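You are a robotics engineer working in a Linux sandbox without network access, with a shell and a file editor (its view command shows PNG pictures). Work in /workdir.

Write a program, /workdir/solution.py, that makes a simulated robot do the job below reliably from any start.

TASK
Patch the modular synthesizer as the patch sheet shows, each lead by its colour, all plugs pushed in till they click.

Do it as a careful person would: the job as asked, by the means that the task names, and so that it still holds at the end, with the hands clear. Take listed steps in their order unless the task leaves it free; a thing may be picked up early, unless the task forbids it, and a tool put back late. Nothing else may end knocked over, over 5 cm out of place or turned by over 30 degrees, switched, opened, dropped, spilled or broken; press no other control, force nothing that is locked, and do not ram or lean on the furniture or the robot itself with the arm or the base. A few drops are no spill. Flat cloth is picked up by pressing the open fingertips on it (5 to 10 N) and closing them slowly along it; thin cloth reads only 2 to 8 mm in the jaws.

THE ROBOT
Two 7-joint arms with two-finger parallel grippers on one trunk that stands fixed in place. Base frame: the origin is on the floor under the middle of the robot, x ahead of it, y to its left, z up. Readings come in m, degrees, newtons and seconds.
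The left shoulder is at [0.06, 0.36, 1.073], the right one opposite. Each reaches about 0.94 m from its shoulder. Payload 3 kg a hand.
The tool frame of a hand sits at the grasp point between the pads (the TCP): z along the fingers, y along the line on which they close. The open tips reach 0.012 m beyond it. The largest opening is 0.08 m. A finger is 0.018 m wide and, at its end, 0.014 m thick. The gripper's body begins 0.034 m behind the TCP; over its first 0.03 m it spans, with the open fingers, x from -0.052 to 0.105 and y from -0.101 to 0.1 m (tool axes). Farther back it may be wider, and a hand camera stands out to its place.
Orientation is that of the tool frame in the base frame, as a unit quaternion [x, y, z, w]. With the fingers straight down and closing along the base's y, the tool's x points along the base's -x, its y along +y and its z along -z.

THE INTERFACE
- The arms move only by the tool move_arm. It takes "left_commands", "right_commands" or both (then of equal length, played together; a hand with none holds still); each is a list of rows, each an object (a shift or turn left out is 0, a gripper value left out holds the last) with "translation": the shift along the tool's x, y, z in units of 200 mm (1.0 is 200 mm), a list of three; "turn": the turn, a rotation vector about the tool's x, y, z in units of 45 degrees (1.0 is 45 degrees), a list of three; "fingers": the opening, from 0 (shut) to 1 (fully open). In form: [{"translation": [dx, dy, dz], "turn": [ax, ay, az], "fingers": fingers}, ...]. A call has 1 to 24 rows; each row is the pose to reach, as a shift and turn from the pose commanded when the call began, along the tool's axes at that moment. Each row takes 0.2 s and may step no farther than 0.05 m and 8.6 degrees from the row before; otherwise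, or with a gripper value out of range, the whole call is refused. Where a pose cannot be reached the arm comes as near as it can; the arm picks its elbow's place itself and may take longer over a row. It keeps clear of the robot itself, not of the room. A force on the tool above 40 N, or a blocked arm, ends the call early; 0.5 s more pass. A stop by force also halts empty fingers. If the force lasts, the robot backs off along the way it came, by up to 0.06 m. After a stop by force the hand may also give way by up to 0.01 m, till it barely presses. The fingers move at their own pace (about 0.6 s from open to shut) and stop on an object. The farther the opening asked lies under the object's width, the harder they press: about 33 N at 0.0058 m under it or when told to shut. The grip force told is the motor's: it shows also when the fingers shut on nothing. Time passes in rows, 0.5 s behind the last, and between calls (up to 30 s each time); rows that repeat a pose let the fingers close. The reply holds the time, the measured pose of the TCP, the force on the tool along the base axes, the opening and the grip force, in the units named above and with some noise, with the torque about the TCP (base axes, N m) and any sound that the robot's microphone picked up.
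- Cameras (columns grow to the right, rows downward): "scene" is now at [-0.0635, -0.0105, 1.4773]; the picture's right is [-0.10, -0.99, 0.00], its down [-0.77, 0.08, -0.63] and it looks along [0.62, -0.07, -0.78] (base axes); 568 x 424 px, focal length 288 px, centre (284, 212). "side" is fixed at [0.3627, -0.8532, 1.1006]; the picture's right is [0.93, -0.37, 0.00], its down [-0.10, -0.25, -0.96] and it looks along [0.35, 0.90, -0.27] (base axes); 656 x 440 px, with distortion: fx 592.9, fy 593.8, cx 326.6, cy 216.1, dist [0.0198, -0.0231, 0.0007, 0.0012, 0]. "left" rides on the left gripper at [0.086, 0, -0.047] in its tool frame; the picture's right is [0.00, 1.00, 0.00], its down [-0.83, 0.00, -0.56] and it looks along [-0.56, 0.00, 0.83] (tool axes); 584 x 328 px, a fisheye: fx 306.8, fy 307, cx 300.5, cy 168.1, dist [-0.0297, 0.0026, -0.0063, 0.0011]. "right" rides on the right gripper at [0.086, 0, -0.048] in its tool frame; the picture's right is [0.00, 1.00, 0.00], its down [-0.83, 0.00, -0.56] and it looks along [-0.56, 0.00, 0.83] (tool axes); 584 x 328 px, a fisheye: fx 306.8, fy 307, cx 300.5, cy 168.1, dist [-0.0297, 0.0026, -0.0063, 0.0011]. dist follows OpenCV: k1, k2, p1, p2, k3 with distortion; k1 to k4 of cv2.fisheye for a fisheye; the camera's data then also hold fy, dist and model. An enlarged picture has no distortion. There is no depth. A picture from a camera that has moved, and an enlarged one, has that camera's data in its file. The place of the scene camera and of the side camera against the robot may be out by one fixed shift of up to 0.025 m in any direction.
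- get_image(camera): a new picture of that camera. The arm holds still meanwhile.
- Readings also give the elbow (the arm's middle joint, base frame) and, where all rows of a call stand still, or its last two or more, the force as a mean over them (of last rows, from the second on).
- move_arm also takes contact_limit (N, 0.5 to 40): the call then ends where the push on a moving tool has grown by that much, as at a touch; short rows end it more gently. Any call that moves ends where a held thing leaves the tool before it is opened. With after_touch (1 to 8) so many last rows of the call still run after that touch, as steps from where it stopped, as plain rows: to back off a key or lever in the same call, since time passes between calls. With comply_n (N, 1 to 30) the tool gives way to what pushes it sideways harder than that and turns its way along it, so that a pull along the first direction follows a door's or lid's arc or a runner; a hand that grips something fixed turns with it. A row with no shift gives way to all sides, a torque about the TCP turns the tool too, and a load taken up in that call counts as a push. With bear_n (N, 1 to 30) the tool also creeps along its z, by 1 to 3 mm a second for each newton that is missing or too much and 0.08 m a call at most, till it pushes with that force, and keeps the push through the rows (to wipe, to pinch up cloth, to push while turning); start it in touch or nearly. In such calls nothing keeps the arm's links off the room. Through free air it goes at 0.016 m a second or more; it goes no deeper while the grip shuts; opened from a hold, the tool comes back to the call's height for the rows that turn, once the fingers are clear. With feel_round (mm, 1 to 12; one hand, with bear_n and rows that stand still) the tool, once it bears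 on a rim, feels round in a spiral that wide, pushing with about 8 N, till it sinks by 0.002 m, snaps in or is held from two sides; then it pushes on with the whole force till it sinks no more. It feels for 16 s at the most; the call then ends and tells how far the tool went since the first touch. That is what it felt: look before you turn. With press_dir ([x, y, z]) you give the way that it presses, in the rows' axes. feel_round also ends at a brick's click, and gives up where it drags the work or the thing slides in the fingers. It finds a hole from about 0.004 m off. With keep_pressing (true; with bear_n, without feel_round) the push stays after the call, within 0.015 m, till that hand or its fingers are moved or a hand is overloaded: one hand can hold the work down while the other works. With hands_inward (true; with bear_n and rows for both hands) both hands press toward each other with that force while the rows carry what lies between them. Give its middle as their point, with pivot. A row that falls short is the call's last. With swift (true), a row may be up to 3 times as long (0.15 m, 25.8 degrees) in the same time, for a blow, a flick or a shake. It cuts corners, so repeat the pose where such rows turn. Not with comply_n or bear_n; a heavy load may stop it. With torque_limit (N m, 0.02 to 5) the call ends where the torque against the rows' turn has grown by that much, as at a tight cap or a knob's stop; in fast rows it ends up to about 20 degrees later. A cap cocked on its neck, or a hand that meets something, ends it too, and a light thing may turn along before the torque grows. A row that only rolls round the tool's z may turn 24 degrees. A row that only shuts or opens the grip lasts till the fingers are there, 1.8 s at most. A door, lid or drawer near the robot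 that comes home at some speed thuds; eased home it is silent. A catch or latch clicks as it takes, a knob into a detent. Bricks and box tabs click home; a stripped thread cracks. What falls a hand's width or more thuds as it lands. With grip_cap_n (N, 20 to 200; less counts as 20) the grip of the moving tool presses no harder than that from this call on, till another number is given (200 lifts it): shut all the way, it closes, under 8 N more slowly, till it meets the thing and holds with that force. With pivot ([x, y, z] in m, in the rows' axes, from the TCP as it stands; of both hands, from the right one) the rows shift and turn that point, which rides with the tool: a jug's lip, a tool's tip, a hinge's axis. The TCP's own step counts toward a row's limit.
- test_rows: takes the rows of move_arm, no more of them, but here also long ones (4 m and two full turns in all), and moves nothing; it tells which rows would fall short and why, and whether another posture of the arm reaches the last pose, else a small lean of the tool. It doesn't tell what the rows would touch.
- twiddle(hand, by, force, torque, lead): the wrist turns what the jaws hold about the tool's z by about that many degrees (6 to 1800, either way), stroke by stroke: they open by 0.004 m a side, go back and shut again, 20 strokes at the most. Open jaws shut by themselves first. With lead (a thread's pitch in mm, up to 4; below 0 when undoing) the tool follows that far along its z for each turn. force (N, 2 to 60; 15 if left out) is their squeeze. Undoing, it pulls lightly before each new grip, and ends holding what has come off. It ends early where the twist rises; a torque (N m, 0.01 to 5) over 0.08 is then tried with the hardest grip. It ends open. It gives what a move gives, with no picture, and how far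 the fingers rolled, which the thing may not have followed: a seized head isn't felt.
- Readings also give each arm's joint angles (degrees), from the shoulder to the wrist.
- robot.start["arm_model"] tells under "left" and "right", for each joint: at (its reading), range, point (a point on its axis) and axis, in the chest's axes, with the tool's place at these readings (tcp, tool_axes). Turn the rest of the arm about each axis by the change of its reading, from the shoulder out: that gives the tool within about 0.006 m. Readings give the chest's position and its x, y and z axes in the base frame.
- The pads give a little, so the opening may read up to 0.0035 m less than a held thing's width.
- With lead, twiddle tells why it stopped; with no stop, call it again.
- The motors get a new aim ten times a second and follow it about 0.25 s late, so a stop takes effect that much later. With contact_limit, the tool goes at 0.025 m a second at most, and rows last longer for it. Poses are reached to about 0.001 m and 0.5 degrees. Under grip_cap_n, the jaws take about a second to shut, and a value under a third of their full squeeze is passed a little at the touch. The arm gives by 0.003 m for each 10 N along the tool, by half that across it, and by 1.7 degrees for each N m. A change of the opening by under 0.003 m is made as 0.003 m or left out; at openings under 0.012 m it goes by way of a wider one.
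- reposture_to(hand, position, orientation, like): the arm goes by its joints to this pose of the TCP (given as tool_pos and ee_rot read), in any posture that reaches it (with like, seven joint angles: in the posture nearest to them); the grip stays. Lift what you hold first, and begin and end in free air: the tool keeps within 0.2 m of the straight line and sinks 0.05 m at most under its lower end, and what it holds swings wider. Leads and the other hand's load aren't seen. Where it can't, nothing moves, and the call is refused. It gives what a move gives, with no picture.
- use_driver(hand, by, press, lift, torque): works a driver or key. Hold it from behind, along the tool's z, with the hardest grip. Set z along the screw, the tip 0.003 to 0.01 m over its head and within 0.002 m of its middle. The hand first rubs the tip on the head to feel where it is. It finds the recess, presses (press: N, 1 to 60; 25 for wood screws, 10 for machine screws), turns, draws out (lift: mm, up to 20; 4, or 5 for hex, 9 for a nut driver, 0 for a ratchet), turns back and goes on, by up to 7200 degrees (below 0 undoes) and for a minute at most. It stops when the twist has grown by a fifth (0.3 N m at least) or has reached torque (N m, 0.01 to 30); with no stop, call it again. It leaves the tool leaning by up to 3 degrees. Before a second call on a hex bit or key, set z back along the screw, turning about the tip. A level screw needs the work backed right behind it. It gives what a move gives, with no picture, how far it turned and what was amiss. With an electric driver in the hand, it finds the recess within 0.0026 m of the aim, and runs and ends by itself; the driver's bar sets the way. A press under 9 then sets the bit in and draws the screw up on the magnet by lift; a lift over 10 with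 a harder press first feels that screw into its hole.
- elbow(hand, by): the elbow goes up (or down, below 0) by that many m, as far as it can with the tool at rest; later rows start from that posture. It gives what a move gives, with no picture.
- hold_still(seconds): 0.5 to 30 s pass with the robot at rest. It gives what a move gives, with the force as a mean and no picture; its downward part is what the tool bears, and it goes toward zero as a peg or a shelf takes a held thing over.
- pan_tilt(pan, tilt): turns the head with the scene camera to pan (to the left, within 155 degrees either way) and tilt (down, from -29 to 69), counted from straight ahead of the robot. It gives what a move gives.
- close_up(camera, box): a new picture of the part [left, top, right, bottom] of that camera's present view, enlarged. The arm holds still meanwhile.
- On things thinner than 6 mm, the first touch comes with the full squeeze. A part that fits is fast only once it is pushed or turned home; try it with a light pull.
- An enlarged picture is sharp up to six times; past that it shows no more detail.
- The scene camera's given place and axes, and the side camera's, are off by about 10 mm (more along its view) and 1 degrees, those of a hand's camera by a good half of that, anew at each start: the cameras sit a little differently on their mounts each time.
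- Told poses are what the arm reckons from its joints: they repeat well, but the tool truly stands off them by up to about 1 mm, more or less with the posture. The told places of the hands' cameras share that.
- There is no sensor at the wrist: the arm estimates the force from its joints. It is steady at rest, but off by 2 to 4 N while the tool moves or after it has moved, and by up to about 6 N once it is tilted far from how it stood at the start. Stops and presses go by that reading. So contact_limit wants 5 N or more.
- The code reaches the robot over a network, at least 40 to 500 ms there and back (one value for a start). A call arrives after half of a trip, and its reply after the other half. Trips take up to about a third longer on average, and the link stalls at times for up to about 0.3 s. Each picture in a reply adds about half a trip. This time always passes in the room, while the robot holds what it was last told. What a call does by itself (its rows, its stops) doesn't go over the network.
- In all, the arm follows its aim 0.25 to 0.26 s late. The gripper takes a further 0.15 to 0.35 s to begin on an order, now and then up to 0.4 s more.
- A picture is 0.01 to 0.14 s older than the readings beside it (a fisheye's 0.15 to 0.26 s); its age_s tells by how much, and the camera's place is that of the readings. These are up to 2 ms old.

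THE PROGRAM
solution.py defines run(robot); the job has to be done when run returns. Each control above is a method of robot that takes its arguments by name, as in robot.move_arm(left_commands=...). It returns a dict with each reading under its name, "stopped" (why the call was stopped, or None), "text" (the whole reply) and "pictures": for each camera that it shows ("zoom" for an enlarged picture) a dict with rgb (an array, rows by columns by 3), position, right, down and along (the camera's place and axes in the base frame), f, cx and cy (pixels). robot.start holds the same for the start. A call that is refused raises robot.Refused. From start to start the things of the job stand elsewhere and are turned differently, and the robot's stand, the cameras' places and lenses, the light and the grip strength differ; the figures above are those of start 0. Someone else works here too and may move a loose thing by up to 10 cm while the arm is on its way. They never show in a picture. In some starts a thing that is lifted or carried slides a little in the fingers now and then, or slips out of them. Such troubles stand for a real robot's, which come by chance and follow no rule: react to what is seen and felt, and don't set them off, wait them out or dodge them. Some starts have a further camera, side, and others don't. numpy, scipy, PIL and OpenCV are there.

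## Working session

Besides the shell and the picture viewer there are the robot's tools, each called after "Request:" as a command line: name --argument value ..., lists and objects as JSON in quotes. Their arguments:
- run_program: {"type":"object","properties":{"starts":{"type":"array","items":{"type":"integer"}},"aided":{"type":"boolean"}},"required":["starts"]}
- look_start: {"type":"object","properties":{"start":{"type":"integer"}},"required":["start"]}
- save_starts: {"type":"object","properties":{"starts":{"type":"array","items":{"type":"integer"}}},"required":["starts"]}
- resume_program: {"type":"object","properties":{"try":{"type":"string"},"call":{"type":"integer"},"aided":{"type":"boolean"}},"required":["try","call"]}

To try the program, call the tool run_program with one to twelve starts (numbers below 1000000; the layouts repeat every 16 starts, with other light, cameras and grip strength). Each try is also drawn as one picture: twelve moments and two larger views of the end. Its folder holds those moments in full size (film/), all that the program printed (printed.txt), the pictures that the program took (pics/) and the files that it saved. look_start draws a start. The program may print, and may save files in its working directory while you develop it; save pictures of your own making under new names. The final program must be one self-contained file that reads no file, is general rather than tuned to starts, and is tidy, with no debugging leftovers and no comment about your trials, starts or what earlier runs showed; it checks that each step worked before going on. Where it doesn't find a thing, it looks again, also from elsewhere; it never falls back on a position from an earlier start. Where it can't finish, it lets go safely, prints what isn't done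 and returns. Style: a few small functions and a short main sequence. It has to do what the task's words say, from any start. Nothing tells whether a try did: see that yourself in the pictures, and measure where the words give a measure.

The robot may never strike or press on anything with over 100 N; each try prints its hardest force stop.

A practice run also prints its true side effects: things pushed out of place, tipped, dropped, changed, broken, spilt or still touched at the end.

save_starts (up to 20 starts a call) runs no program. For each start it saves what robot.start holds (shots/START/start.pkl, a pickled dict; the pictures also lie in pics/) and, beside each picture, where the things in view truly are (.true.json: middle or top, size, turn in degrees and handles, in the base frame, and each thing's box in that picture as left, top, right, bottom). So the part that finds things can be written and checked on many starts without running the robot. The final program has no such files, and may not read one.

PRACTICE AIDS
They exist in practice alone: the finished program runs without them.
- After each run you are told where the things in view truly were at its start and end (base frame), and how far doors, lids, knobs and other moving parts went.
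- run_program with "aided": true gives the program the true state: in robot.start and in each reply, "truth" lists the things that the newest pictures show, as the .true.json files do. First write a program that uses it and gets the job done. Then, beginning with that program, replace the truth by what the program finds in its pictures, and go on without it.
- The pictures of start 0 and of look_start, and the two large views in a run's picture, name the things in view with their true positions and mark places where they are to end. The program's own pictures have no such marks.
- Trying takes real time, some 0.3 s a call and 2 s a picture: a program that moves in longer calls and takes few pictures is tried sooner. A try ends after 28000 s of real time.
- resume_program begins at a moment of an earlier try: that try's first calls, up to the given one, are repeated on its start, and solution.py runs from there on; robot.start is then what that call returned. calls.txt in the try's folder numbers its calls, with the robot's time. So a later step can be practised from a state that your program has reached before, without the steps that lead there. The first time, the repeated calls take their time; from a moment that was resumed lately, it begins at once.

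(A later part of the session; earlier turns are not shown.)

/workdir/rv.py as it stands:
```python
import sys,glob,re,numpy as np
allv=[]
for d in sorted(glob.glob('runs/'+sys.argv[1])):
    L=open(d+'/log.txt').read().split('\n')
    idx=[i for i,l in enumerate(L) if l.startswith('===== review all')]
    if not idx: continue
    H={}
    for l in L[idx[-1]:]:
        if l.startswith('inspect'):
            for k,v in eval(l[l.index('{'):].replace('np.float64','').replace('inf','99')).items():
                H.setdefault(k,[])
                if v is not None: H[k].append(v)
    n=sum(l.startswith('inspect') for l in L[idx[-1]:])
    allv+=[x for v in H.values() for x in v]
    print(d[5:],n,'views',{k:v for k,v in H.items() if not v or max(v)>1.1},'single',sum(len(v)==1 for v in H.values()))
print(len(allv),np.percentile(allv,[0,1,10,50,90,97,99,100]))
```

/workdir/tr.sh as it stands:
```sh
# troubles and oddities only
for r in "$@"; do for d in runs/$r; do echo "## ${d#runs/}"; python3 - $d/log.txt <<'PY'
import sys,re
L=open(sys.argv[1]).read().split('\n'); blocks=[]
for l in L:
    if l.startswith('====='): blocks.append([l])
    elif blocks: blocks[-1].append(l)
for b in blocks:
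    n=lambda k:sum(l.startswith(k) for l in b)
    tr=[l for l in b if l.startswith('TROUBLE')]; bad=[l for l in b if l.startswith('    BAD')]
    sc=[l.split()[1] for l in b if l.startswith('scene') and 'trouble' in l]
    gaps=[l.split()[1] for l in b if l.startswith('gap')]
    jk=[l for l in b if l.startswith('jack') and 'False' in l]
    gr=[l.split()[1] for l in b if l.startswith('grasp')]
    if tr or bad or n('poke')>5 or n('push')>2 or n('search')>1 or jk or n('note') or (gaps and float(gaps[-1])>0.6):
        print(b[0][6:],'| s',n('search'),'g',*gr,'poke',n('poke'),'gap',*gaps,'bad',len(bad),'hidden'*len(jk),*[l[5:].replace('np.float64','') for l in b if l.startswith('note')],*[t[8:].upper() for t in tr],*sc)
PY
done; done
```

Request:
run_program --starts '[88,89,90,91,92,93,95,102,105,108,118,121]'

```text
start 88: the program ran to its end; ended at 1399 s after 825 calls; force stops 0; side effects: none; picture: runs/036_start88/film.png
truly, at the start (base frame, m): yellow patch lead middle [0.706, 0.427, 0.744]; yellow plug middle [0.705, 0.332, 0.746], turned 56.0 degrees; yellow plug middle [0.662, 0.342, 0.745], turned -32.0 degrees; green patch lead middle [0.661, -0.266, 0.743]; green plug middle [0.674, -0.171, 0.745], turned 19.0 degrees; green plug middle [0.715, -0.187, 0.745], turned 118.0 degrees; red patch lead middle [0.777, 0.518, 0.743]; red plug middle [0.807, 0.427, 0.745], turned -136.0 degrees; red plug middle [0.763, 0.423, 0.745], turned -135.0 degrees; blue patch lead middle [0.714, 0.348, 0.743]; blue plug middle [0.702, 0.252, 0.745], turned -57.0 degrees; blue plug middle [0.661, 0.27, 0.745], turned -60.0 degrees; orange patch lead middle [0.546, -0.238, 0.743]; orange plug middle [0.557, -0.143, 0.745], turned 120.0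 degrees; orange plug middle [0.598, -0.158, 0.745], turned 20.0 degrees; purple patch lead middle [0.613, 0.072, 0.743]
truly, at the end (base frame, m): yellow patch lead middle [0.817, 0.217, 0.872]; yellow plug middle [0.798, 0.154, 0.804], turned 163.0 degrees; yellow plug middle [0.799, 0.238, 0.804], turned 25.0 degrees; green patch lead middle [0.768, 0.073, 0.823]; green plug middle [0.762, 0.154, 0.804], turned 177.0 degrees; green plug middle [0.761, 0.027, 0.804], turned -28.0 degrees; red patch lead middle [0.842, 0.142, 0.821]; red plug middle [0.798, 0.111, 0.804], turned 32.0 degrees; red plug middle [0.799, 0.202, 0.804], turned -23.0 degrees; blue patch lead middle [0.8, 0.202, 0.846]; blue plug middle [0.762, 0.111, 0.804], turned 100.0 degrees; blue plug middle [0.763, 0.286, 0.803], turned -23.0 degrees; orange patch lead middle [0.794, -0.006, 0.815]; orange plug middle [0.798, 0.075, 0.804], turned -4.0 degrees; orange plug middle [0.797, -0.022, 0.804], turned -28.0 degrees; purple patch lead middle [0.827, -0.009, 0.823]
All plugs are in.

start 89: the program ran to its end; ended at 1332 s after 794 calls; force stops 0; side effects: none; picture: runs/036_start89/film.png
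truly, at the start (base frame, m): yellow patch lead middle [0.713, 0.365, 0.743]; yellow plug middle [0.69, 0.272, 0.745], turned -68.0 degrees; yellow plug middle [0.651, 0.292, 0.745], turned -171.0 degrees; green patch lead middle [0.637, -0.193, 0.743]; green plug middle [0.576, -0.119, 0.745], turned 67.0 degrees; green plug middle [0.615, -0.1, 0.745], turned 171.0 degrees; red patch lead middle [0.795, 0.474, 0.743]; red plug middle [0.842, 0.391, 0.745], turned -124.0 degrees; red plug middle [0.799, 0.379, 0.745], turned -124.0 degrees; blue patch lead middle [0.682, 0.455, 0.743]; blue plug middle [0.714, 0.365, 0.746], turned 96.0 degrees; blue plug middle [0.67, 0.36, 0.745], turned -12.0 degrees; orange patch lead middle [0.687, -0.294, 0.743]; orange plug middle [0.614, -0.23, 0.745], turned 177.0 degrees; orange plug middle [0.651, -0.206, 0.746], turned -61.0 degrees; purple patch lead middle [0.704, -0.039, 0.743]
truly, at the end (base frame, m): yellow patch lead middle [0.84, 0.155, 0.825]; yellow plug middle [0.793, 0.128, 0.804], turned 0.0 degrees; yellow plug middle [0.792, 0.212, 0.804], turned -23.0 degrees; green patch lead middle [0.807, 0.068, 0.842]; green plug middle [0.757, 0.128, 0.804], turned -180.0 degrees; green plug middle [0.76, 0.001, 0.804], turned 27.0 degrees; red patch lead middle [0.837, 0.118, 0.82]; red plug middle [0.794, 0.085, 0.804], turned 20.0 degrees; red plug middle [0.793, 0.176, 0.804], turned -23.0 degrees; blue patch lead middle [0.796, 0.175, 0.845]; blue plug middle [0.758, 0.085, 0.804], turned 27.0 degrees; blue plug middle [0.755, 0.26, 0.804], turned 156.0 degrees; orange patch lead middle [0.774, -0.018, 0.818]; orange plug middle [0.797, -0.047, 0.804], turned -28.0 degrees; orange plug middle [0.795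, 0.05, 0.804], turned 162.0 degrees; purple patch lead middle [0.827, -0.022, 0.827]
All plugs are in.

start 90: the program ran to its end; ended at 1306 s after 825 calls; force stops 0; side effects: none; picture: runs/036_start90/film.png
truly, at the start (base frame, m): yellow patch lead middle [0.698, 0.44, 0.743]; yellow plug middle [0.732, 0.351, 0.745], turned -33.0 degrees; yellow plug middle [0.689, 0.345, 0.745], turned -133.0 degrees; green patch lead middle [0.663, -0.174, 0.743]; green plug middle [0.609, -0.093, 0.745], turned 56.0 degrees; green plug middle [0.651, -0.081, 0.745], turned 160.0 degrees; red patch lead middle [0.766, 0.469, 0.743]; red plug middle [0.821, 0.39, 0.745], turned -118.0 degrees; red plug middle [0.78, 0.374, 0.745], turned -118.0 degrees; blue patch lead middle [0.509, 0.408, 0.742]; blue plug middle [0.583, 0.347, 0.745], turned 27.0 degrees; blue plug middle [0.547, 0.321, 0.745], turned 27.0 degrees; orange patch lead middle [0.631, -0.295, 0.743]; orange plug middle [0.597, -0.205, 0.745], turned 148.0 degrees; orange plug middle [0.64, -0.2, 0.745], turned 48.0 degrees; purple patch lead middle [0.569, -0.011, 0.743]
truly, at the end (base frame, m): yellow patch lead middle [0.754, 0.18, 0.829]; yellow plug middle [0.77, 0.134, 0.804], turned -179.0 degrees; yellow plug middle [0.769, 0.218, 0.804], turned -27.0 degrees; green patch lead middle [0.736, 0.04, 0.824]; green plug middle [0.735, 0.006, 0.803], turned -34.0 degrees; green plug middle [0.734, 0.133, 0.804], turned 180.0 degrees; red patch lead middle [0.813, 0.135, 0.844]; red plug middle [0.77, 0.091, 0.804], turned -167.0 degrees; red plug middle [0.77, 0.181, 0.804], turned 24.0 degrees; blue patch lead middle [0.772, 0.175, 0.843]; blue plug middle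 [0.733, 0.265, 0.804], turned -26.0 degrees; blue plug middle [0.734, 0.09, 0.803], turned -175.0 degrees; orange patch lead middle [0.814, 0.009, 0.848]; orange plug middle [0.771, 0.055, 0.804], turned -156.0 degrees; orange plug middle [0.771, -0.042, 0.804], turned 16.0 degrees; purple patch lead middle [0.805, -0.024, 0.836]
All plugs are in.

start 91: the program ran to its end; ended at 1230 s after 750 calls; force stops 0; side effects: none; picture: runs/036_start91/film.png
truly, at the start (base frame, m): yellow patch lead middle [0.759, 0.367, 0.744]; yellow plug middle [0.724, 0.277, 0.745], turned -43.0 degrees; yellow plug middle [0.688, 0.304, 0.746], turned -37.0 degrees; green patch lead middle [0.74, -0.416, 0.756]; green plug middle [0.668, -0.356, 0.745], turned 45.0 degrees; green plug middle [0.706, -0.329, 0.747], turned 19.0 degrees; red patch lead middle [0.765, 0.366, 0.745]; red plug middle [0.836, 0.308, 0.745], turned -52.0 degrees; red plug middle [0.809, 0.278, 0.746], turned 124.0 degrees; blue patch lead middle [0.535, 0.268, 0.743]; blue plug middle [0.576, 0.181, 0.745], turned -128.0 degrees; blue plug middle [0.533, 0.172, 0.745], turned -28.0 degrees; orange patch lead middle [0.545, -0.251, 0.743]; orange plug middle [0.555, -0.156, 0.745], turned 121.0 degrees; orange plug middle [0.596, -0.17, 0.745], turned 113.0 degrees; purple patch lead middle [0.599, -0.106, 0.743]
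truly, at the end (base frame, m): yellow patch lead middle [0.797, 0.068, 0.829]; yellow plug middle [0.75, 0.122, 0.804], turned -111.0 degrees; yellow plug middle [0.752, 0.038, 0.804], turned -173.0 degrees; green patch lead middle [0.767, -0.026, 0.844]; green plug middle [0.717, 0.037, 0.804], turned -178.0 degrees; green plug middle [0.72, -0.09, 0.804], turned -153.0 degrees; red patch lead middle [0.795, 0.027, 0.819]; red plug middle [0.754, -0.005, 0.803], turned 2.0 degrees; red plug middle [0.751, 0.086, 0.804], turned -22.0 degrees; blue patch lead middle [0.755, 0.081, 0.848]; blue plug middle [0.713, 0.169, 0.804], turned -25.0 degrees; blue plug middle [0.718, -0.006, 0.804], turned -176.0 degrees; orange patch lead middle [0.797, -0.08, 0.828]; orange plug middle [0.758, -0.137, 0.804], turned -19.0 degrees; orange plug middle [0.755, -0.041, 0.804], turned 175.0 degrees; purple patch lead middle [0.783, -0.098, 0.819]
All plugs are in.

start 92: the program ran to its end; ended at 1380 s after 824 calls; force stops 0; side effects: none; picture: runs/036_start92/film.png
truly, at the start (base frame, m): yellow patch lead middle [0.745, 0.433, 0.744]; yellow plug middle [0.734, 0.339, 0.746], turned 41.0 degrees; yellow plug middle [0.693, 0.35, 0.745], turned -41.0 degrees; green patch lead middle [0.721, -0.383, 0.744]; green plug middle [0.701, -0.289, 0.746], turned -130.0 degrees; green plug middle [0.744, -0.29, 0.745], turned 170.0 degrees; red patch lead middle [0.79, 0.461, 0.744]; red plug middle [0.818, 0.364, 0.745], turned -165.0 degrees; red plug middle [0.778, 0.372, 0.745], turned -159.0 degrees; blue patch lead middle [0.603, 0.395, 0.743]; blue plug middle [0.624, 0.302, 0.745], turned -141.0 degrees; blue plug middle [0.58, 0.302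, 0.745], turned -41.0 degrees; orange patch lead middle [0.689, -0.373, 0.743]; orange plug middle [0.612, -0.316, 0.745], turned 177.0 degrees; orange plug middle [0.645, -0.287, 0.745], turned -178.0 degrees; purple patch lead middle [0.596, 0.013, 0.743]
truly, at the end (base frame, m): yellow patch lead middle [0.769, 0.151, 0.826]; yellow plug middle [0.781, 0.188, 0.804], turned 145.0 degrees; yellow plug middle [0.772, 0.104, 0.804], turned -23.0 degrees; green patch lead middle [0.769, 0.021, 0.846]; green plug middle [0.721, -0.018, 0.803], turned -132.0 degrees; green plug middle [0.736, 0.109, 0.803], turned 3.0 degrees; red patch lead middle [0.813, 0.099, 0.84]; red plug middle [0.766, 0.062, 0.804], turned -178.0 degrees; red plug middle [0.777, 0.152, 0.804], turned 17.0 degrees; blue patch lead middle [0.78, 0.146, 0.844]; blue plug middle [0.751, 0.24, 0.804], turned -33.0 degrees; blue plug middle [0.731, 0.066, 0.804], turned 180.0 degrees; orange patch lead middle [0.803, -0.019, 0.828]; orange plug middle [0.762, 0.026, 0.804], turned -10.0 degrees; orange plug middle [0.751, -0.069, 0.804], turned -30.0 degrees; purple patch lead middle [0.731, -0.048, 0.819]
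All plugs are in.

start 93: the program ran to its end; ended at 1382 s after 795 calls; force stops 0; side effects: none; picture: runs/036_start93/film.png
truly, at the start (base frame, m): yellow patch lead middle [0.715, 0.458, 0.743]; yellow plug middle [0.71, 0.362, 0.745], turned -56.0 degrees; yellow plug middle [0.668, 0.375, 0.745], turned -156.0 degrees; green patch lead middle [0.71, -0.336, 0.743]; green plug middle [0.679, -0.245, 0.745], turned 46.0 degrees; green plug middle [0.723, -0.241, 0.745], turned 146.0 degrees; red patch lead middle [0.866, 0.43, 0.743]; red plug middle [0.837, 0.339, 0.745], turned -171.0 degrees; red plug middle [0.799, 0.362, 0.745], turned -171.0 degrees; blue patch lead middle [0.642, 0.403, 0.743]; blue plug middle [0.637, 0.308, 0.745], turned -156.0 degrees; blue plug middle [0.595, 0.32, 0.745], turned -56.0 degrees; orange patch lead middle [0.538, -0.304, 0.743]; orange plug middle [0.558, -0.21, 0.745], turned 115.0 degrees; orange plug middle [0.597, -0.229, 0.745], turned 15.0 degrees; purple patch lead middle [0.641, 0.058, 0.743]
truly, at the end (base frame, m): yellow patch lead middle [0.823, 0.146, 0.838]; yellow plug middle [0.783, 0.188, 0.804], turned 17.0 degrees; yellow plug middle [0.774, 0.105, 0.804], turned -19.0 degrees; green patch lead middle [0.78, 0.035, 0.851]; green plug middle [0.724, -0.018, 0.804], turned 19.0 degrees; green plug middle [0.738, 0.109, 0.804], turned -74.0 degrees; red patch lead middle [0.818, 0.108, 0.843]; red plug middle [0.769, 0.062, 0.804], turned -175.0 degrees; red plug middle [0.779, 0.152, 0.804], turned 16.0 degrees; blue patch lead middle [0.773, 0.148, 0.843]; blue plug middle [0.733, 0.066, 0.804], turned 89.0 degrees; blue plug middle [0.752, 0.24, 0.804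], turned -31.0 degrees; orange patch lead middle [0.804, -0.019, 0.838]; orange plug middle [0.755, -0.069, 0.804], turned -29.0 degrees; orange plug middle [0.765, 0.026, 0.804], turned 169.0 degrees; purple patch lead middle [0.773, -0.027, 0.819]
All plugs are in.

start 95: the program ran to its end; ended at 1446 s after 759 calls; force stops 0; side effects: none; picture: runs/036_start95/film.png
truly, at the start (base frame, m): yellow patch lead middle [0.736, 0.454, 0.743]; yellow plug middle [0.727, 0.358, 0.745], turned -59.0 degrees; yellow plug middle [0.686, 0.372, 0.745], turned -158.0 degrees; green patch lead middle [0.596, -0.222, 0.743]; green plug middle [0.593, -0.126, 0.745], turned 32.0 degrees; green plug middle [0.636, -0.135, 0.745], turned 129.0 degrees; red patch lead middle [0.842, 0.41, 0.743]; red plug middle [0.845, 0.315, 0.745], turned -151.0 degrees; red plug middle [0.802, 0.323, 0.745], turned -151.0 degrees; blue patch lead middle [0.644, 0.364, 0.743]; blue plug middle [0.669, 0.272, 0.745], turned -138.0 degrees; blue plug middle [0.625, 0.271, 0.745], turned -39.0 degrees; orange patch lead middle [0.551, -0.324, 0.743]; orange plug middle [0.546, -0.228, 0.745], turned 29.0 degrees; orange plug middle [0.589, -0.237, 0.746], turned -100.0 degrees; purple patch lead middle [0.559, -0.053, 0.743]
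truly, at the end (base frame, m): yellow patch lead middle [0.803, 0.113, 0.827]; yellow plug middle [0.761, 0.176, 0.804], turned -24.0 degrees; yellow plug middle [0.766, 0.092, 0.804], turned -175.0 degrees; green patch lead middle [0.782, 0.024, 0.854]; green plug middle [0.737, -0.037, 0.804], turned 28.0 degrees; green plug middle [0.73, 0.09, 0.804], turned -87.0 degrees; red patch lead middle [0.809, 0.104, 0.842]; red plug middle [0.768, 0.049, 0.803], turned -165.0 degrees; red plug middle [0.763, 0.14, 0.804], turned 24.0 degrees; blue patch lead middle [0.77, 0.138, 0.844]; blue plug middle [0.732, 0.047, 0.804], turned 65.0 degrees; blue plug middle [0.723, 0.222, 0.804], turned -22.0 degrees; orange patch lead middle [0.818, -0.025, 0.851]; orange plug middle [0.77, 0.013, 0.804], turned -153.0 degrees; orange plug middle [0.775, -0.083, 0.804], turned 25.0 degrees; purple patch lead middle [0.802, -0.048, 0.819]
All plugs are in.

start 102: the program ran to its end; ended at 1519 s after 831 calls; force stops 0; side effects: none; picture: runs/036_start102/film.png
truly, at the start (base frame, m): yellow patch lead middle [0.686, 0.356, 0.743]; yellow plug middle [0.734, 0.273, 0.745], turned -23.0 degrees; yellow plug middle [0.692, 0.261, 0.745], turned -123.0 degrees; green patch lead middle [0.738, -0.486, 0.756]; green plug middle [0.686, -0.406, 0.746], turned 27.0 degrees; green plug middle [0.734, -0.394, 0.747], turned 5.0 degrees; red patch lead middle [0.901, 0.316, 0.743]; red plug middle [0.885, 0.222, 0.745], turned -163.0 degrees; red plug middle [0.844, 0.239, 0.745], turned -163.0 degrees; blue patch lead middle [0.597, 0.281, 0.743]; blue plug middle [0.651, 0.202, 0.745], turned -119.0 degrees; blue plug middle [0.609, 0.186,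 0.745], turned -19.0 degrees; orange patch lead middle [0.621, -0.338, 0.743]; orange plug middle [0.591, -0.247, 0.745], turned 50.0 degrees; orange plug middle [0.635, -0.243, 0.745], turned 45.0 degrees; purple patch lead middle [0.59, -0.177, 0.743]
truly, at the end (base frame, m): yellow patch lead middle [0.773, 0.034, 0.824]; yellow plug middle [0.778, -0.011, 0.804], turned 142.0 degrees; yellow plug middle [0.783, 0.073, 0.804], turned -32.0 degrees; green patch lead middle [0.724, -0.09, 0.822]; green plug middle [0.742, -0.009, 0.803], turned -11.0 degrees; green plug middle [0.735, -0.136, 0.804], turned -168.0 degrees; red patch lead middle [0.83, -0.018, 0.844]; red plug middle [0.776, -0.054, 0.804], turned 18.0 degrees; red plug middle [0.781, 0.037, 0.804], turned -22.0 degrees; blue patch lead middle [0.776, 0.033, 0.863]; blue plug middle [0.75, 0.123, 0.804], turned -28.0 degrees; blue plug middle [0.74, -0.052, 0.804], turned 176.0 degrees; orange patch lead middle [0.815, -0.136, 0.835]; orange plug middle [0.768, -0.186, 0.804], turned -28.0 degrees; orange plug middle [0.773, -0.09, 0.803], turned 162.0 degrees; purple patch lead middle [0.75, -0.177, 0.827]
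All plugs are in.

start 105: the program ran to its end; ended at 1601 s after 782 calls; force stops 1, the hardest at 40 N; side effects: none; picture: runs/036_start105/film.png
truly, at the start (base frame, m): yellow patch lead middle [0.713, 0.365, 0.743]; yellow plug middle [0.69, 0.272, 0.745], turned -68.0 degrees; yellow plug middle [0.651, 0.292, 0.745], turned -171.0 degrees; green patch lead middle [0.637, -0.193, 0.743]; green plug middle [0.576, -0.119, 0.745], turned 67.0 degrees; green plug middle [0.615, -0.1, 0.745], turned 171.0 degrees; red patch lead middle [0.795, 0.474, 0.743]; red plug middle [0.842, 0.391, 0.745], turned -124.0 degrees; red plug middle [0.799, 0.378, 0.745], turned -124.0 degrees; blue patch lead middle [0.682, 0.455, 0.743]; blue plug middle [0.714, 0.364, 0.746], turned 96.0 degrees; blue plug middle [0.67, 0.36, 0.745], turned -12.0 degrees; orange patch lead middle [0.687, -0.294, 0.743]; orange plug middle [0.614, -0.231, 0.745], turned 177.0 degrees; orange plug middle [0.651, -0.207, 0.746], turned -61.0 degrees; purple patch lead middle [0.704, -0.039, 0.743]
truly, at the end (base frame, m): yellow patch lead middle [0.84, 0.156, 0.826]; yellow plug middle [0.793, 0.128, 0.804], turned 5.0 degrees; yellow plug middle [0.792, 0.212, 0.804], turned -17.0 degrees; green patch lead middle [0.804, 0.058, 0.84]; green plug middle [0.76, 0.0, 0.804], turned 29.0 degrees; green plug middle [0.758, 0.127, 0.804], turned -92.0 degrees; red patch lead middle [0.837, 0.118, 0.82]; red plug middle [0.794, 0.085, 0.804], turned 23.0 degrees; red plug middle [0.793, 0.176, 0.804], turned -24.0 degrees; blue patch lead middle [0.797, 0.175, 0.846]; blue plug middle [0.758, 0.085, 0.804], turned 27.0 degrees; blue plug middle [0.755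, 0.26, 0.804], turned 157.0 degrees; orange patch lead middle [0.775, -0.018, 0.818]; orange plug middle [0.796, -0.047, 0.804], turned -26.0 degrees; orange plug middle [0.795, 0.049, 0.804], turned 156.0 degrees; purple patch lead middle [0.824, -0.009, 0.82]
All plugs are in.

start 108: the program ran to its end; ended at 1252 s after 798 calls; force stops 0; side effects: none; picture: runs/036_start108/film.png
truly, at the start (base frame, m): yellow patch lead middle [0.745, 0.433, 0.744]; yellow plug middle [0.734, 0.339, 0.746], turned 41.0 degrees; yellow plug middle [0.693, 0.35, 0.745], turned -41.0 degrees; green patch lead middle [0.721, -0.383, 0.744]; green plug middle [0.701, -0.289, 0.746], turned -130.0 degrees; green plug middle [0.744, -0.29, 0.745], turned 170.0 degrees; red patch lead middle [0.79, 0.461, 0.744]; red plug middle [0.818, 0.364, 0.745], turned -165.0 degrees; red plug middle [0.778, 0.372, 0.745], turned -159.0 degrees; blue patch lead middle [0.603, 0.395, 0.743]; blue plug middle [0.624, 0.302, 0.745], turned -141.0 degrees; blue plug middle [0.58, 0.302, 0.745], turned -41.0 degrees; orange patch lead middle [0.689, -0.373, 0.743]; orange plug middle [0.612, -0.316, 0.745], turned 177.0 degrees; orange plug middle [0.645, -0.287, 0.745], turned -178.0 degrees; purple patch lead middle [0.596, 0.013, 0.743]
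truly, at the end (base frame, m): yellow patch lead middle [0.81, 0.119, 0.826]; yellow plug middle [0.781, 0.188, 0.804], turned 147.0 degrees; yellow plug middle [0.771, 0.104, 0.804], turned 176.0 degrees; green patch lead middle [0.776, 0.039, 0.852]; green plug middle [0.721, -0.018, 0.804], turned -69.0 degrees; green plug middle [0.736, 0.109, 0.804], turned -74.0 degrees; red patch lead middle [0.813, 0.099, 0.835]; red plug middle [0.767, 0.062, 0.804], turned -179.0 degrees; red plug middle [0.777, 0.152, 0.804], turned 16.0 degrees; blue patch lead middle [0.779, 0.146, 0.844]; blue plug middle [0.751, 0.24, 0.804], turned -32.0 degrees; blue plug middle [0.731, 0.066, 0.803], turned 177.0 degrees; orange patch lead middle [0.803, -0.02, 0.828]; orange plug middle [0.762, 0.026, 0.804], turned -7.0 degrees; orange plug middle [0.751, -0.069, 0.804], turned -32.0 degrees; purple patch lead middle [0.782, -0.031, 0.822]
All plugs are in.

start 118: the program ran to its end; ended at 1412 s after 875 calls; force stops 0; side effects: none; picture: runs/036_start118/film.png
truly, at the start (base frame, m): yellow patch lead middle [0.686, 0.357, 0.743]; yellow plug middle [0.734, 0.274, 0.745], turned -23.0 degrees; yellow plug middle [0.692, 0.261, 0.745], turned -123.0 degrees; green patch lead middle [0.738, -0.486, 0.756]; green plug middle [0.686, -0.406, 0.746], turned 27.0 degrees; green plug middle [0.735, -0.394, 0.747], turned 5.0 degrees; red patch lead middle [0.901, 0.316, 0.743]; red plug middle [0.885, 0.222, 0.745], turned -163.0 degrees; red plug middle [0.844, 0.239, 0.745], turned -163.0 degrees; blue patch lead middle [0.597, 0.282, 0.743]; blue plug middle [0.651, 0.202, 0.745], turned -119.0 degrees; blue plug middle [0.609, 0.187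, 0.745], turned -19.0 degrees; orange patch lead middle [0.621, -0.338, 0.743]; orange plug middle [0.591, -0.247, 0.745], turned 50.0 degrees; orange plug middle [0.635, -0.243, 0.745], turned 45.0 degrees; purple patch lead middle [0.59, -0.177, 0.743]
truly, at the end (base frame, m): yellow patch lead middle [0.774, 0.04, 0.827]; yellow plug middle [0.778, -0.011, 0.804], turned 172.0 degrees; yellow plug middle [0.783, 0.073, 0.804], turned -27.0 degrees; green patch lead middle [0.746, -0.089, 0.832]; green plug middle [0.742, -0.009, 0.804], turned -33.0 degrees; green plug middle [0.735, -0.136, 0.804], turned -160.0 degrees; red patch lead middle [0.829, -0.018, 0.841]; red plug middle [0.776, -0.054, 0.804], turned -1.0 degrees; red plug middle [0.781, 0.037, 0.804], turned -23.0 degrees; blue patch lead middle [0.767, 0.035, 0.87]; blue plug middle [0.75, 0.123, 0.804], turned -27.0 degrees; blue plug middle [0.74, -0.052, 0.804], turned -154.0 degrees; orange patch lead middle [0.816, -0.137, 0.842]; orange plug middle [0.768, -0.186, 0.804], turned -24.0 degrees; orange plug middle [0.774, -0.09, 0.804], turned 173.0 degrees; purple patch lead middle [0.745, -0.167, 0.819]
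All plugs are in.

start 121: the program ran to its end; ended at 1671 s after 880 calls; force stops 0; side effects: none; picture: runs/036_start121/film.png
truly, at the start (base frame, m): yellow patch lead middle [0.713, 0.365, 0.743]; yellow plug middle [0.69, 0.272, 0.745], turned -68.0 degrees; yellow plug middle [0.651, 0.292, 0.745], turned -171.0 degrees; green patch lead middle [0.637, -0.193, 0.743]; green plug middle [0.576, -0.119, 0.745], turned 67.0 degrees; green plug middle [0.615, -0.1, 0.745], turned 171.0 degrees; red patch lead middle [0.795, 0.474, 0.743]; red plug middle [0.842, 0.391, 0.745], turned -124.0 degrees; red plug middle [0.799, 0.379, 0.745], turned -124.0 degrees; blue patch lead middle [0.682, 0.455, 0.743]; blue plug middle [0.714, 0.365, 0.746], turned 96.0 degrees; blue plug middle [0.67, 0.36, 0.745], turned -12.0 degrees; orange patch lead middle [0.687, -0.294, 0.743]; orange plug middle [0.614, -0.23, 0.745], turned 177.0 degrees; orange plug middle [0.651, -0.206, 0.746], turned -61.0 degrees; purple patch lead middle [0.704, -0.039, 0.743]
truly, at the end (base frame, m): yellow patch lead middle [0.84, 0.156, 0.825]; yellow plug middle [0.793, 0.128, 0.804], turned 5.0 degrees; yellow plug middle [0.792, 0.212, 0.804], turned -18.0 degrees; green patch lead middle [0.761, 0.055, 0.815]; green plug middle [0.76, 0.001, 0.804], turned 29.0 degrees; green plug middle [0.757, 0.128, 0.804], turned -161.0 degrees; red patch lead middle [0.837, 0.119, 0.821]; red plug middle [0.794, 0.086, 0.804], turned 23.0 degrees; red plug middle [0.793, 0.176, 0.804], turned -21.0 degrees; blue patch lead middle [0.796, 0.173, 0.845]; blue plug middle [0.758, 0.085, 0.804], turned -20.0 degrees; blue plug middle [0.755, 0.26, 0.804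], turned 157.0 degrees; orange patch lead middle [0.771, -0.019, 0.817]; orange plug middle [0.795, 0.049, 0.804], turned 4.0 degrees; orange plug middle [0.796, -0.047, 0.804], turned -32.0 degrees; purple patch lead middle [0.828, -0.022, 0.832]
All plugs are in.
```

```bash
cd /workdir && sh tr.sh '036_*' | tail -30; python3 rv.py '036_*' | tail -60
```

```text
## 036_start108
green ENV GATE 0 859.5 | s 1 g 5.8 6.6 poke 2 gap 6.2 2.7 -1.3 bad 0 
## 036_start118
purple ENV OUT 0 748.2 | s 1 g 1.4 1.9 poke 2 gap 5.8 3.4 -0.5 bad 0  unseen {'VCA CV'}
green ENV GATE 0 844.2 | s 1 g 7.7 9.0 poke 0 gap bad 0  slide 0.045 slide 0.045 drag 14.5 tracked 0.0007 [5, 2] 0.29 THE LEAD HAS TO BE LAID OUT ANEW 77
blue FILTER CV 0 1203.9 | s 1 g 4.4 2.6 poke 6 gap 4.2 2.4 2.5 2.4 2.3 2.4 4.7 -1.0 bad 0  sweep (0, 1) 0.0 sweep (-1, 0) 30
## 036_start121
orange FILTER OUT 0 327.4 | s 1 g 17.4 11.2 poke 2 gap -0.9 bad 0  unreachable
purple ENV OUT 0 898.7 | s 1 g 14.0 7.0 poke 2 gap 3.9 -0.7 bad 0 hidden
blue LFO TRIANGLE 0 1213.0 | s 1 g 11.7 13.8 poke 0 gap bad 0  slide 0.06 slide 0.06 drag 18.5 tracked 0.0005 [4, 1] 0.12 THE LEAD HAS TO BE LAID OUT ANEW 92
blue FILTER CV 0 1428.2 | s 1 g 1.9 1.3 poke 7 gap 5.1 1.5 2.2 1.7 2.1 2.4 0.7 bad 0  sweep (0, 1) 0.0 sweep (1, 0) -30
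## 036_start88
pink VCA OUT 0 647.4 | s 1 g 23.3 5.5 poke 4 gap 5.8 2.6 1.2 -0.8 bad 0  sweep (0, 1) 0.0
purple ENV OUT 0 856.1 | s 1 g 17.9 10.4 poke 2 gap 4.1 1.4 -1.2 bad 0 
green ENV GATE 0 960.0 | s 1 g 6.9 7.3 poke 9 gap 6.4 -1.0 bad 0 
review all 0 0 | s 0 g poke 0 gap bad 0  unseen {'FILTER IN'}
## 036_start89
orange FILTER OUT 0 276.4 | s 1 g 17.4 12.2 poke 2 gap -0.3 bad 0  unreachable
blue LFO TRIANGLE 0 1012.9 | s 1 g 9.9 12.3 poke 0 gap bad 0  slide 0.045 slide 0.045 drag 15.0 tracked 0.0001 [4, 1] 0.98 THE LEAD HAS TO BE LAID OUT ANEW 89
## 036_start90
pink MAIN IN 0 552.9 | s 1 g 7.3 8.5 poke 2 gap 6.7 4.3 -1.4 bad 0 
blue FILTER CV 0 1147.5 | s 1 g 0.5 0.4 poke 4 gap 3.4 2.1 2.4 -0.7 bad 0  sweep (0, 1) 0.0
## 036_start91
## 036_start92
orange FILTER OUT 0 289.8 | s 1 g 5.1 4.6 poke 13 gap -0.6 bad 0 
purple ENV OUT 0 809.2 | s 1 g 4.7 2.9 poke 3 gap 0.7 bad 0 
green ENV GATE 0 892.8 | s 1 g 3.5 8.4 poke 0 gap bad 0  slide 0.045 drag 31.5 tracked 0.0016 [5, 2] 1.18 THE LEAD HAS TO BE LAID OUT ANEW 81
## 036_start93
red FILTER IN 0 133.0 | s 1 g 2.9 2.3 poke 2 gap 5.9 -0.7 bad 0 hidden
## 036_start95
036_start102 13 views {'VCO RAMP': [], 'ENV GATE': []} single 4
036_start105 10 views {'VCA CV': [0.4, 0.6, 0.2, 2.0]} single 4
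036_start108 9 views {'VCA OUT': [1.2, 0.6]} single 5
036_start118 12 views {} single 7
036_start121 9 views {} single 7
036_start88 10 views {'FILTER IN': []} single 8
036_start89 9 views {'VCA CV': [-0.4, -0.2, 0.0, 1.8]} single 8
036_start90 11 views {} single 7
036_start91 9 views {} single 7
036_start92 9 views {} single 8
036_start93 11 views {'ENV GATE': [0.8, 0.2, -0.4, 1.2], 'VCA IN': [0.0, 1.4], 'VCA CV': [1.0, 0.4, -0.6, -0.4, 1.4], 'MAIN IN': [1.2, 0.2]} single 6
036_start95 10 views {} single 10
324 [-1.8   -1.4   -0.8   -0.4    0.54   1.     1.354  2.   ]
```

```bash
cd /workdir && grep -n -B6 -A4 '^    BAD' runs/036_start105/log.txt | cut -c1-260; grep -n -i 'stop' runs/036_start105/calls.txt | head; cat runs/036_start105/printed.txt | tail -20; wc -l p/*.py
```

```text
218-    ok  left t=475.1 at [0.6171, 0.3145, 0.8799] F [-0.3, 0.7, 0.6] w 0.0201 q [9, 17, -4, 131, 15, 26, 53] el [0.23, 0.34, 1.35]  [61.0, -2.0, 9.0]
219-show 29 pick 0.931 [-0.026 -0.144 -0.049] -118.8885 [ 0.041 -0.084  0.996]
220-    ok  left t=478.0 at [0.6517, 0.2947, 0.8265] F [-0.3, 0.9, -0.8] w 0.0201 q [9, 28, -3, 122, 16, 23, 54] el [0.28, 0.33, 1.31]  [61.0, -2.0, 9.0]
221-show 30 pick 0.922 [-0.026 -0.144 -0.05 ] -118.3941 [ 0.018 -0.07   0.997]
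222-grasp 8.8 left [0.6523 0.2955 0.7567] [62. -3.  9.]
223-    ok  left t=483.4 at [0.6524, 0.296, 0.7707] F [-0.2, 0.8, 0.6] w 0.0201 q [6, 36, 0, 120, 19, 18, 51] el [0.31, 0.33, 1.28]  [62.0, -3.0, 9.0]
224:    BAD left t=485.4 at [0.6523, 0.2958, 0.7579] F [-0.8, 0.3, 1.1] w 0.0201 q [6, 38, 1, 119, 20, 17, 50] el [0.32, 0.33, 1.27] ["stopped in row 4 (left hand): the force on the tool changed by as much as was asked; the commanded pose now lies on the row's
225-    ok  left t=486.6 at [0.6523, 0.2956, 0.7594] F [-0.8, 0.7, 0.5] w 0.0201 q [6, 37, 1, 119, 20, 17, 50] el [0.32, 0.33, 1.27]  [62.0, -3.0, 9.0]
226-short by 0.002733355073896049
227-    ok  left t=488.2 at [0.6524, 0.2956, 0.7596] F [-0.6, 0.5, 0.7] w 0.0099 q [6, 37, 1, 119, 20, 17, 50] el [0.32, 0.33, 1.27]  grip
228-spot 0.06
--
619-show 86 pick 0.801 [-0.082 -0.155 -0.051] -57.6138 [ 0.029 -0.055  0.998]
620-grasp 12.7 left [0.6257 0.354  0.7536] [110.  -4.   0.]
621-note slide 0.045
622-    ok  left t=1277.1 at [0.6494, 0.3159, 0.7674] F [-0.6, -0.2, -0.5] w 0.0201 q [16, 37, -11, 117, 23, 27, 97] el [0.31, 0.31, 1.28]  [110.0, -4.0, 0.0]
623-    ok  left t=1278.8 at [0.6502, 0.3161, 0.7545] F [-0.8, -0.6, 1.8] w 0.0201 q [16, 39, -10, 116, 23, 26, 97] el [0.32, 0.3, 1.27]  [110.0, -4.0, 0.0]
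624-short by 0.0009116774445812048
625:    BAD left t=1281.3 at [0.6375, 0.3347, 0.7545] F [-1.5, 0.9, 1.9] w 0.0201 q [14, 37, -10, 119, 24, 24, 94] el [0.31, 0.31, 1.27] ["stopped in row 8 (left hand): the force on the tool changed by as much as was asked; the commanded pose now lies on the r
626-note drag 4.5
627-    ok  left t=1283.8 at [0.6386, 0.3345, 0.7546] F [0.1, 0.1, 2.3] w 0.002 q [14, 38, -10, 119, 24, 24, 94] el [0.31, 0.31, 1.27]  grip
628-TROUBLE the plug is not in the fingers
629-scene 88 trouble
630:    BAD left t=1285.8 at [0.6381, 0.3345, 0.7543] F [-0.3, -0.5, 0.3] w 0.0177 q [14, 38, -10, 119, 24, 24, 95] el [0.31, 0.31, 1.27] ['stops so far: 1, the hardest at 40 N', 'stopped in row 1 (left hand): the force on the tool passed its limit at 40 N (th
631-    ok  left t=1304.8 at [0.4605, 0.4197, 1.06] F [0.7, -0.2, 0.4] w 0.0121 q [20, -27, -27, 145, -13, 60, 2] el [-0.0, 0.42, 1.39] ['stops so far: 1, the hardest at 40 N'] [0.0, 0.0, 0.0]
632-    ok  left t=1307.3 at [0.5497, 0.2001, 1.0603] F [0.5, 0.6, -0.5] w 0.0 q [30, -9, -11, 134, -7, 46, 23] el [0.09, 0.36, 1.4] ['stops so far: 1, the hardest at 40 N'] [0.0, 10.0, 0.0]
633-    ok  right t=1311.4 at [0.5486, -0.1989, 1.0609] F [-1.2, 2.1, -2.3] w 0.0 q [8, -10, 10, 134, -2, 46, 20] el [0.08, -0.34, 1.4] ['stops so far: 1, the hardest at 40 N'] [0.0, 10.0, 0.0]
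634-    ok  left t=1317.5 at [0.7001, 0.1982, 0.935] F [-0.3, 0.7, -0.2] w 0.0 q [27, 24, -13, 110, 4, 37, 13] el [0.25, 0.28, 1.33] ['stops so far: 1, the hardest at 40 N'] [1.0, 10.0, 0.0]
All plugs are in.
  164 p/a_base.py
  107 p/a_vis.py
  114 p/a_wplug.py
  164 p/b_arm.py
  770 p/c_job.py
   68 p/dbg.py
 1387 total
```

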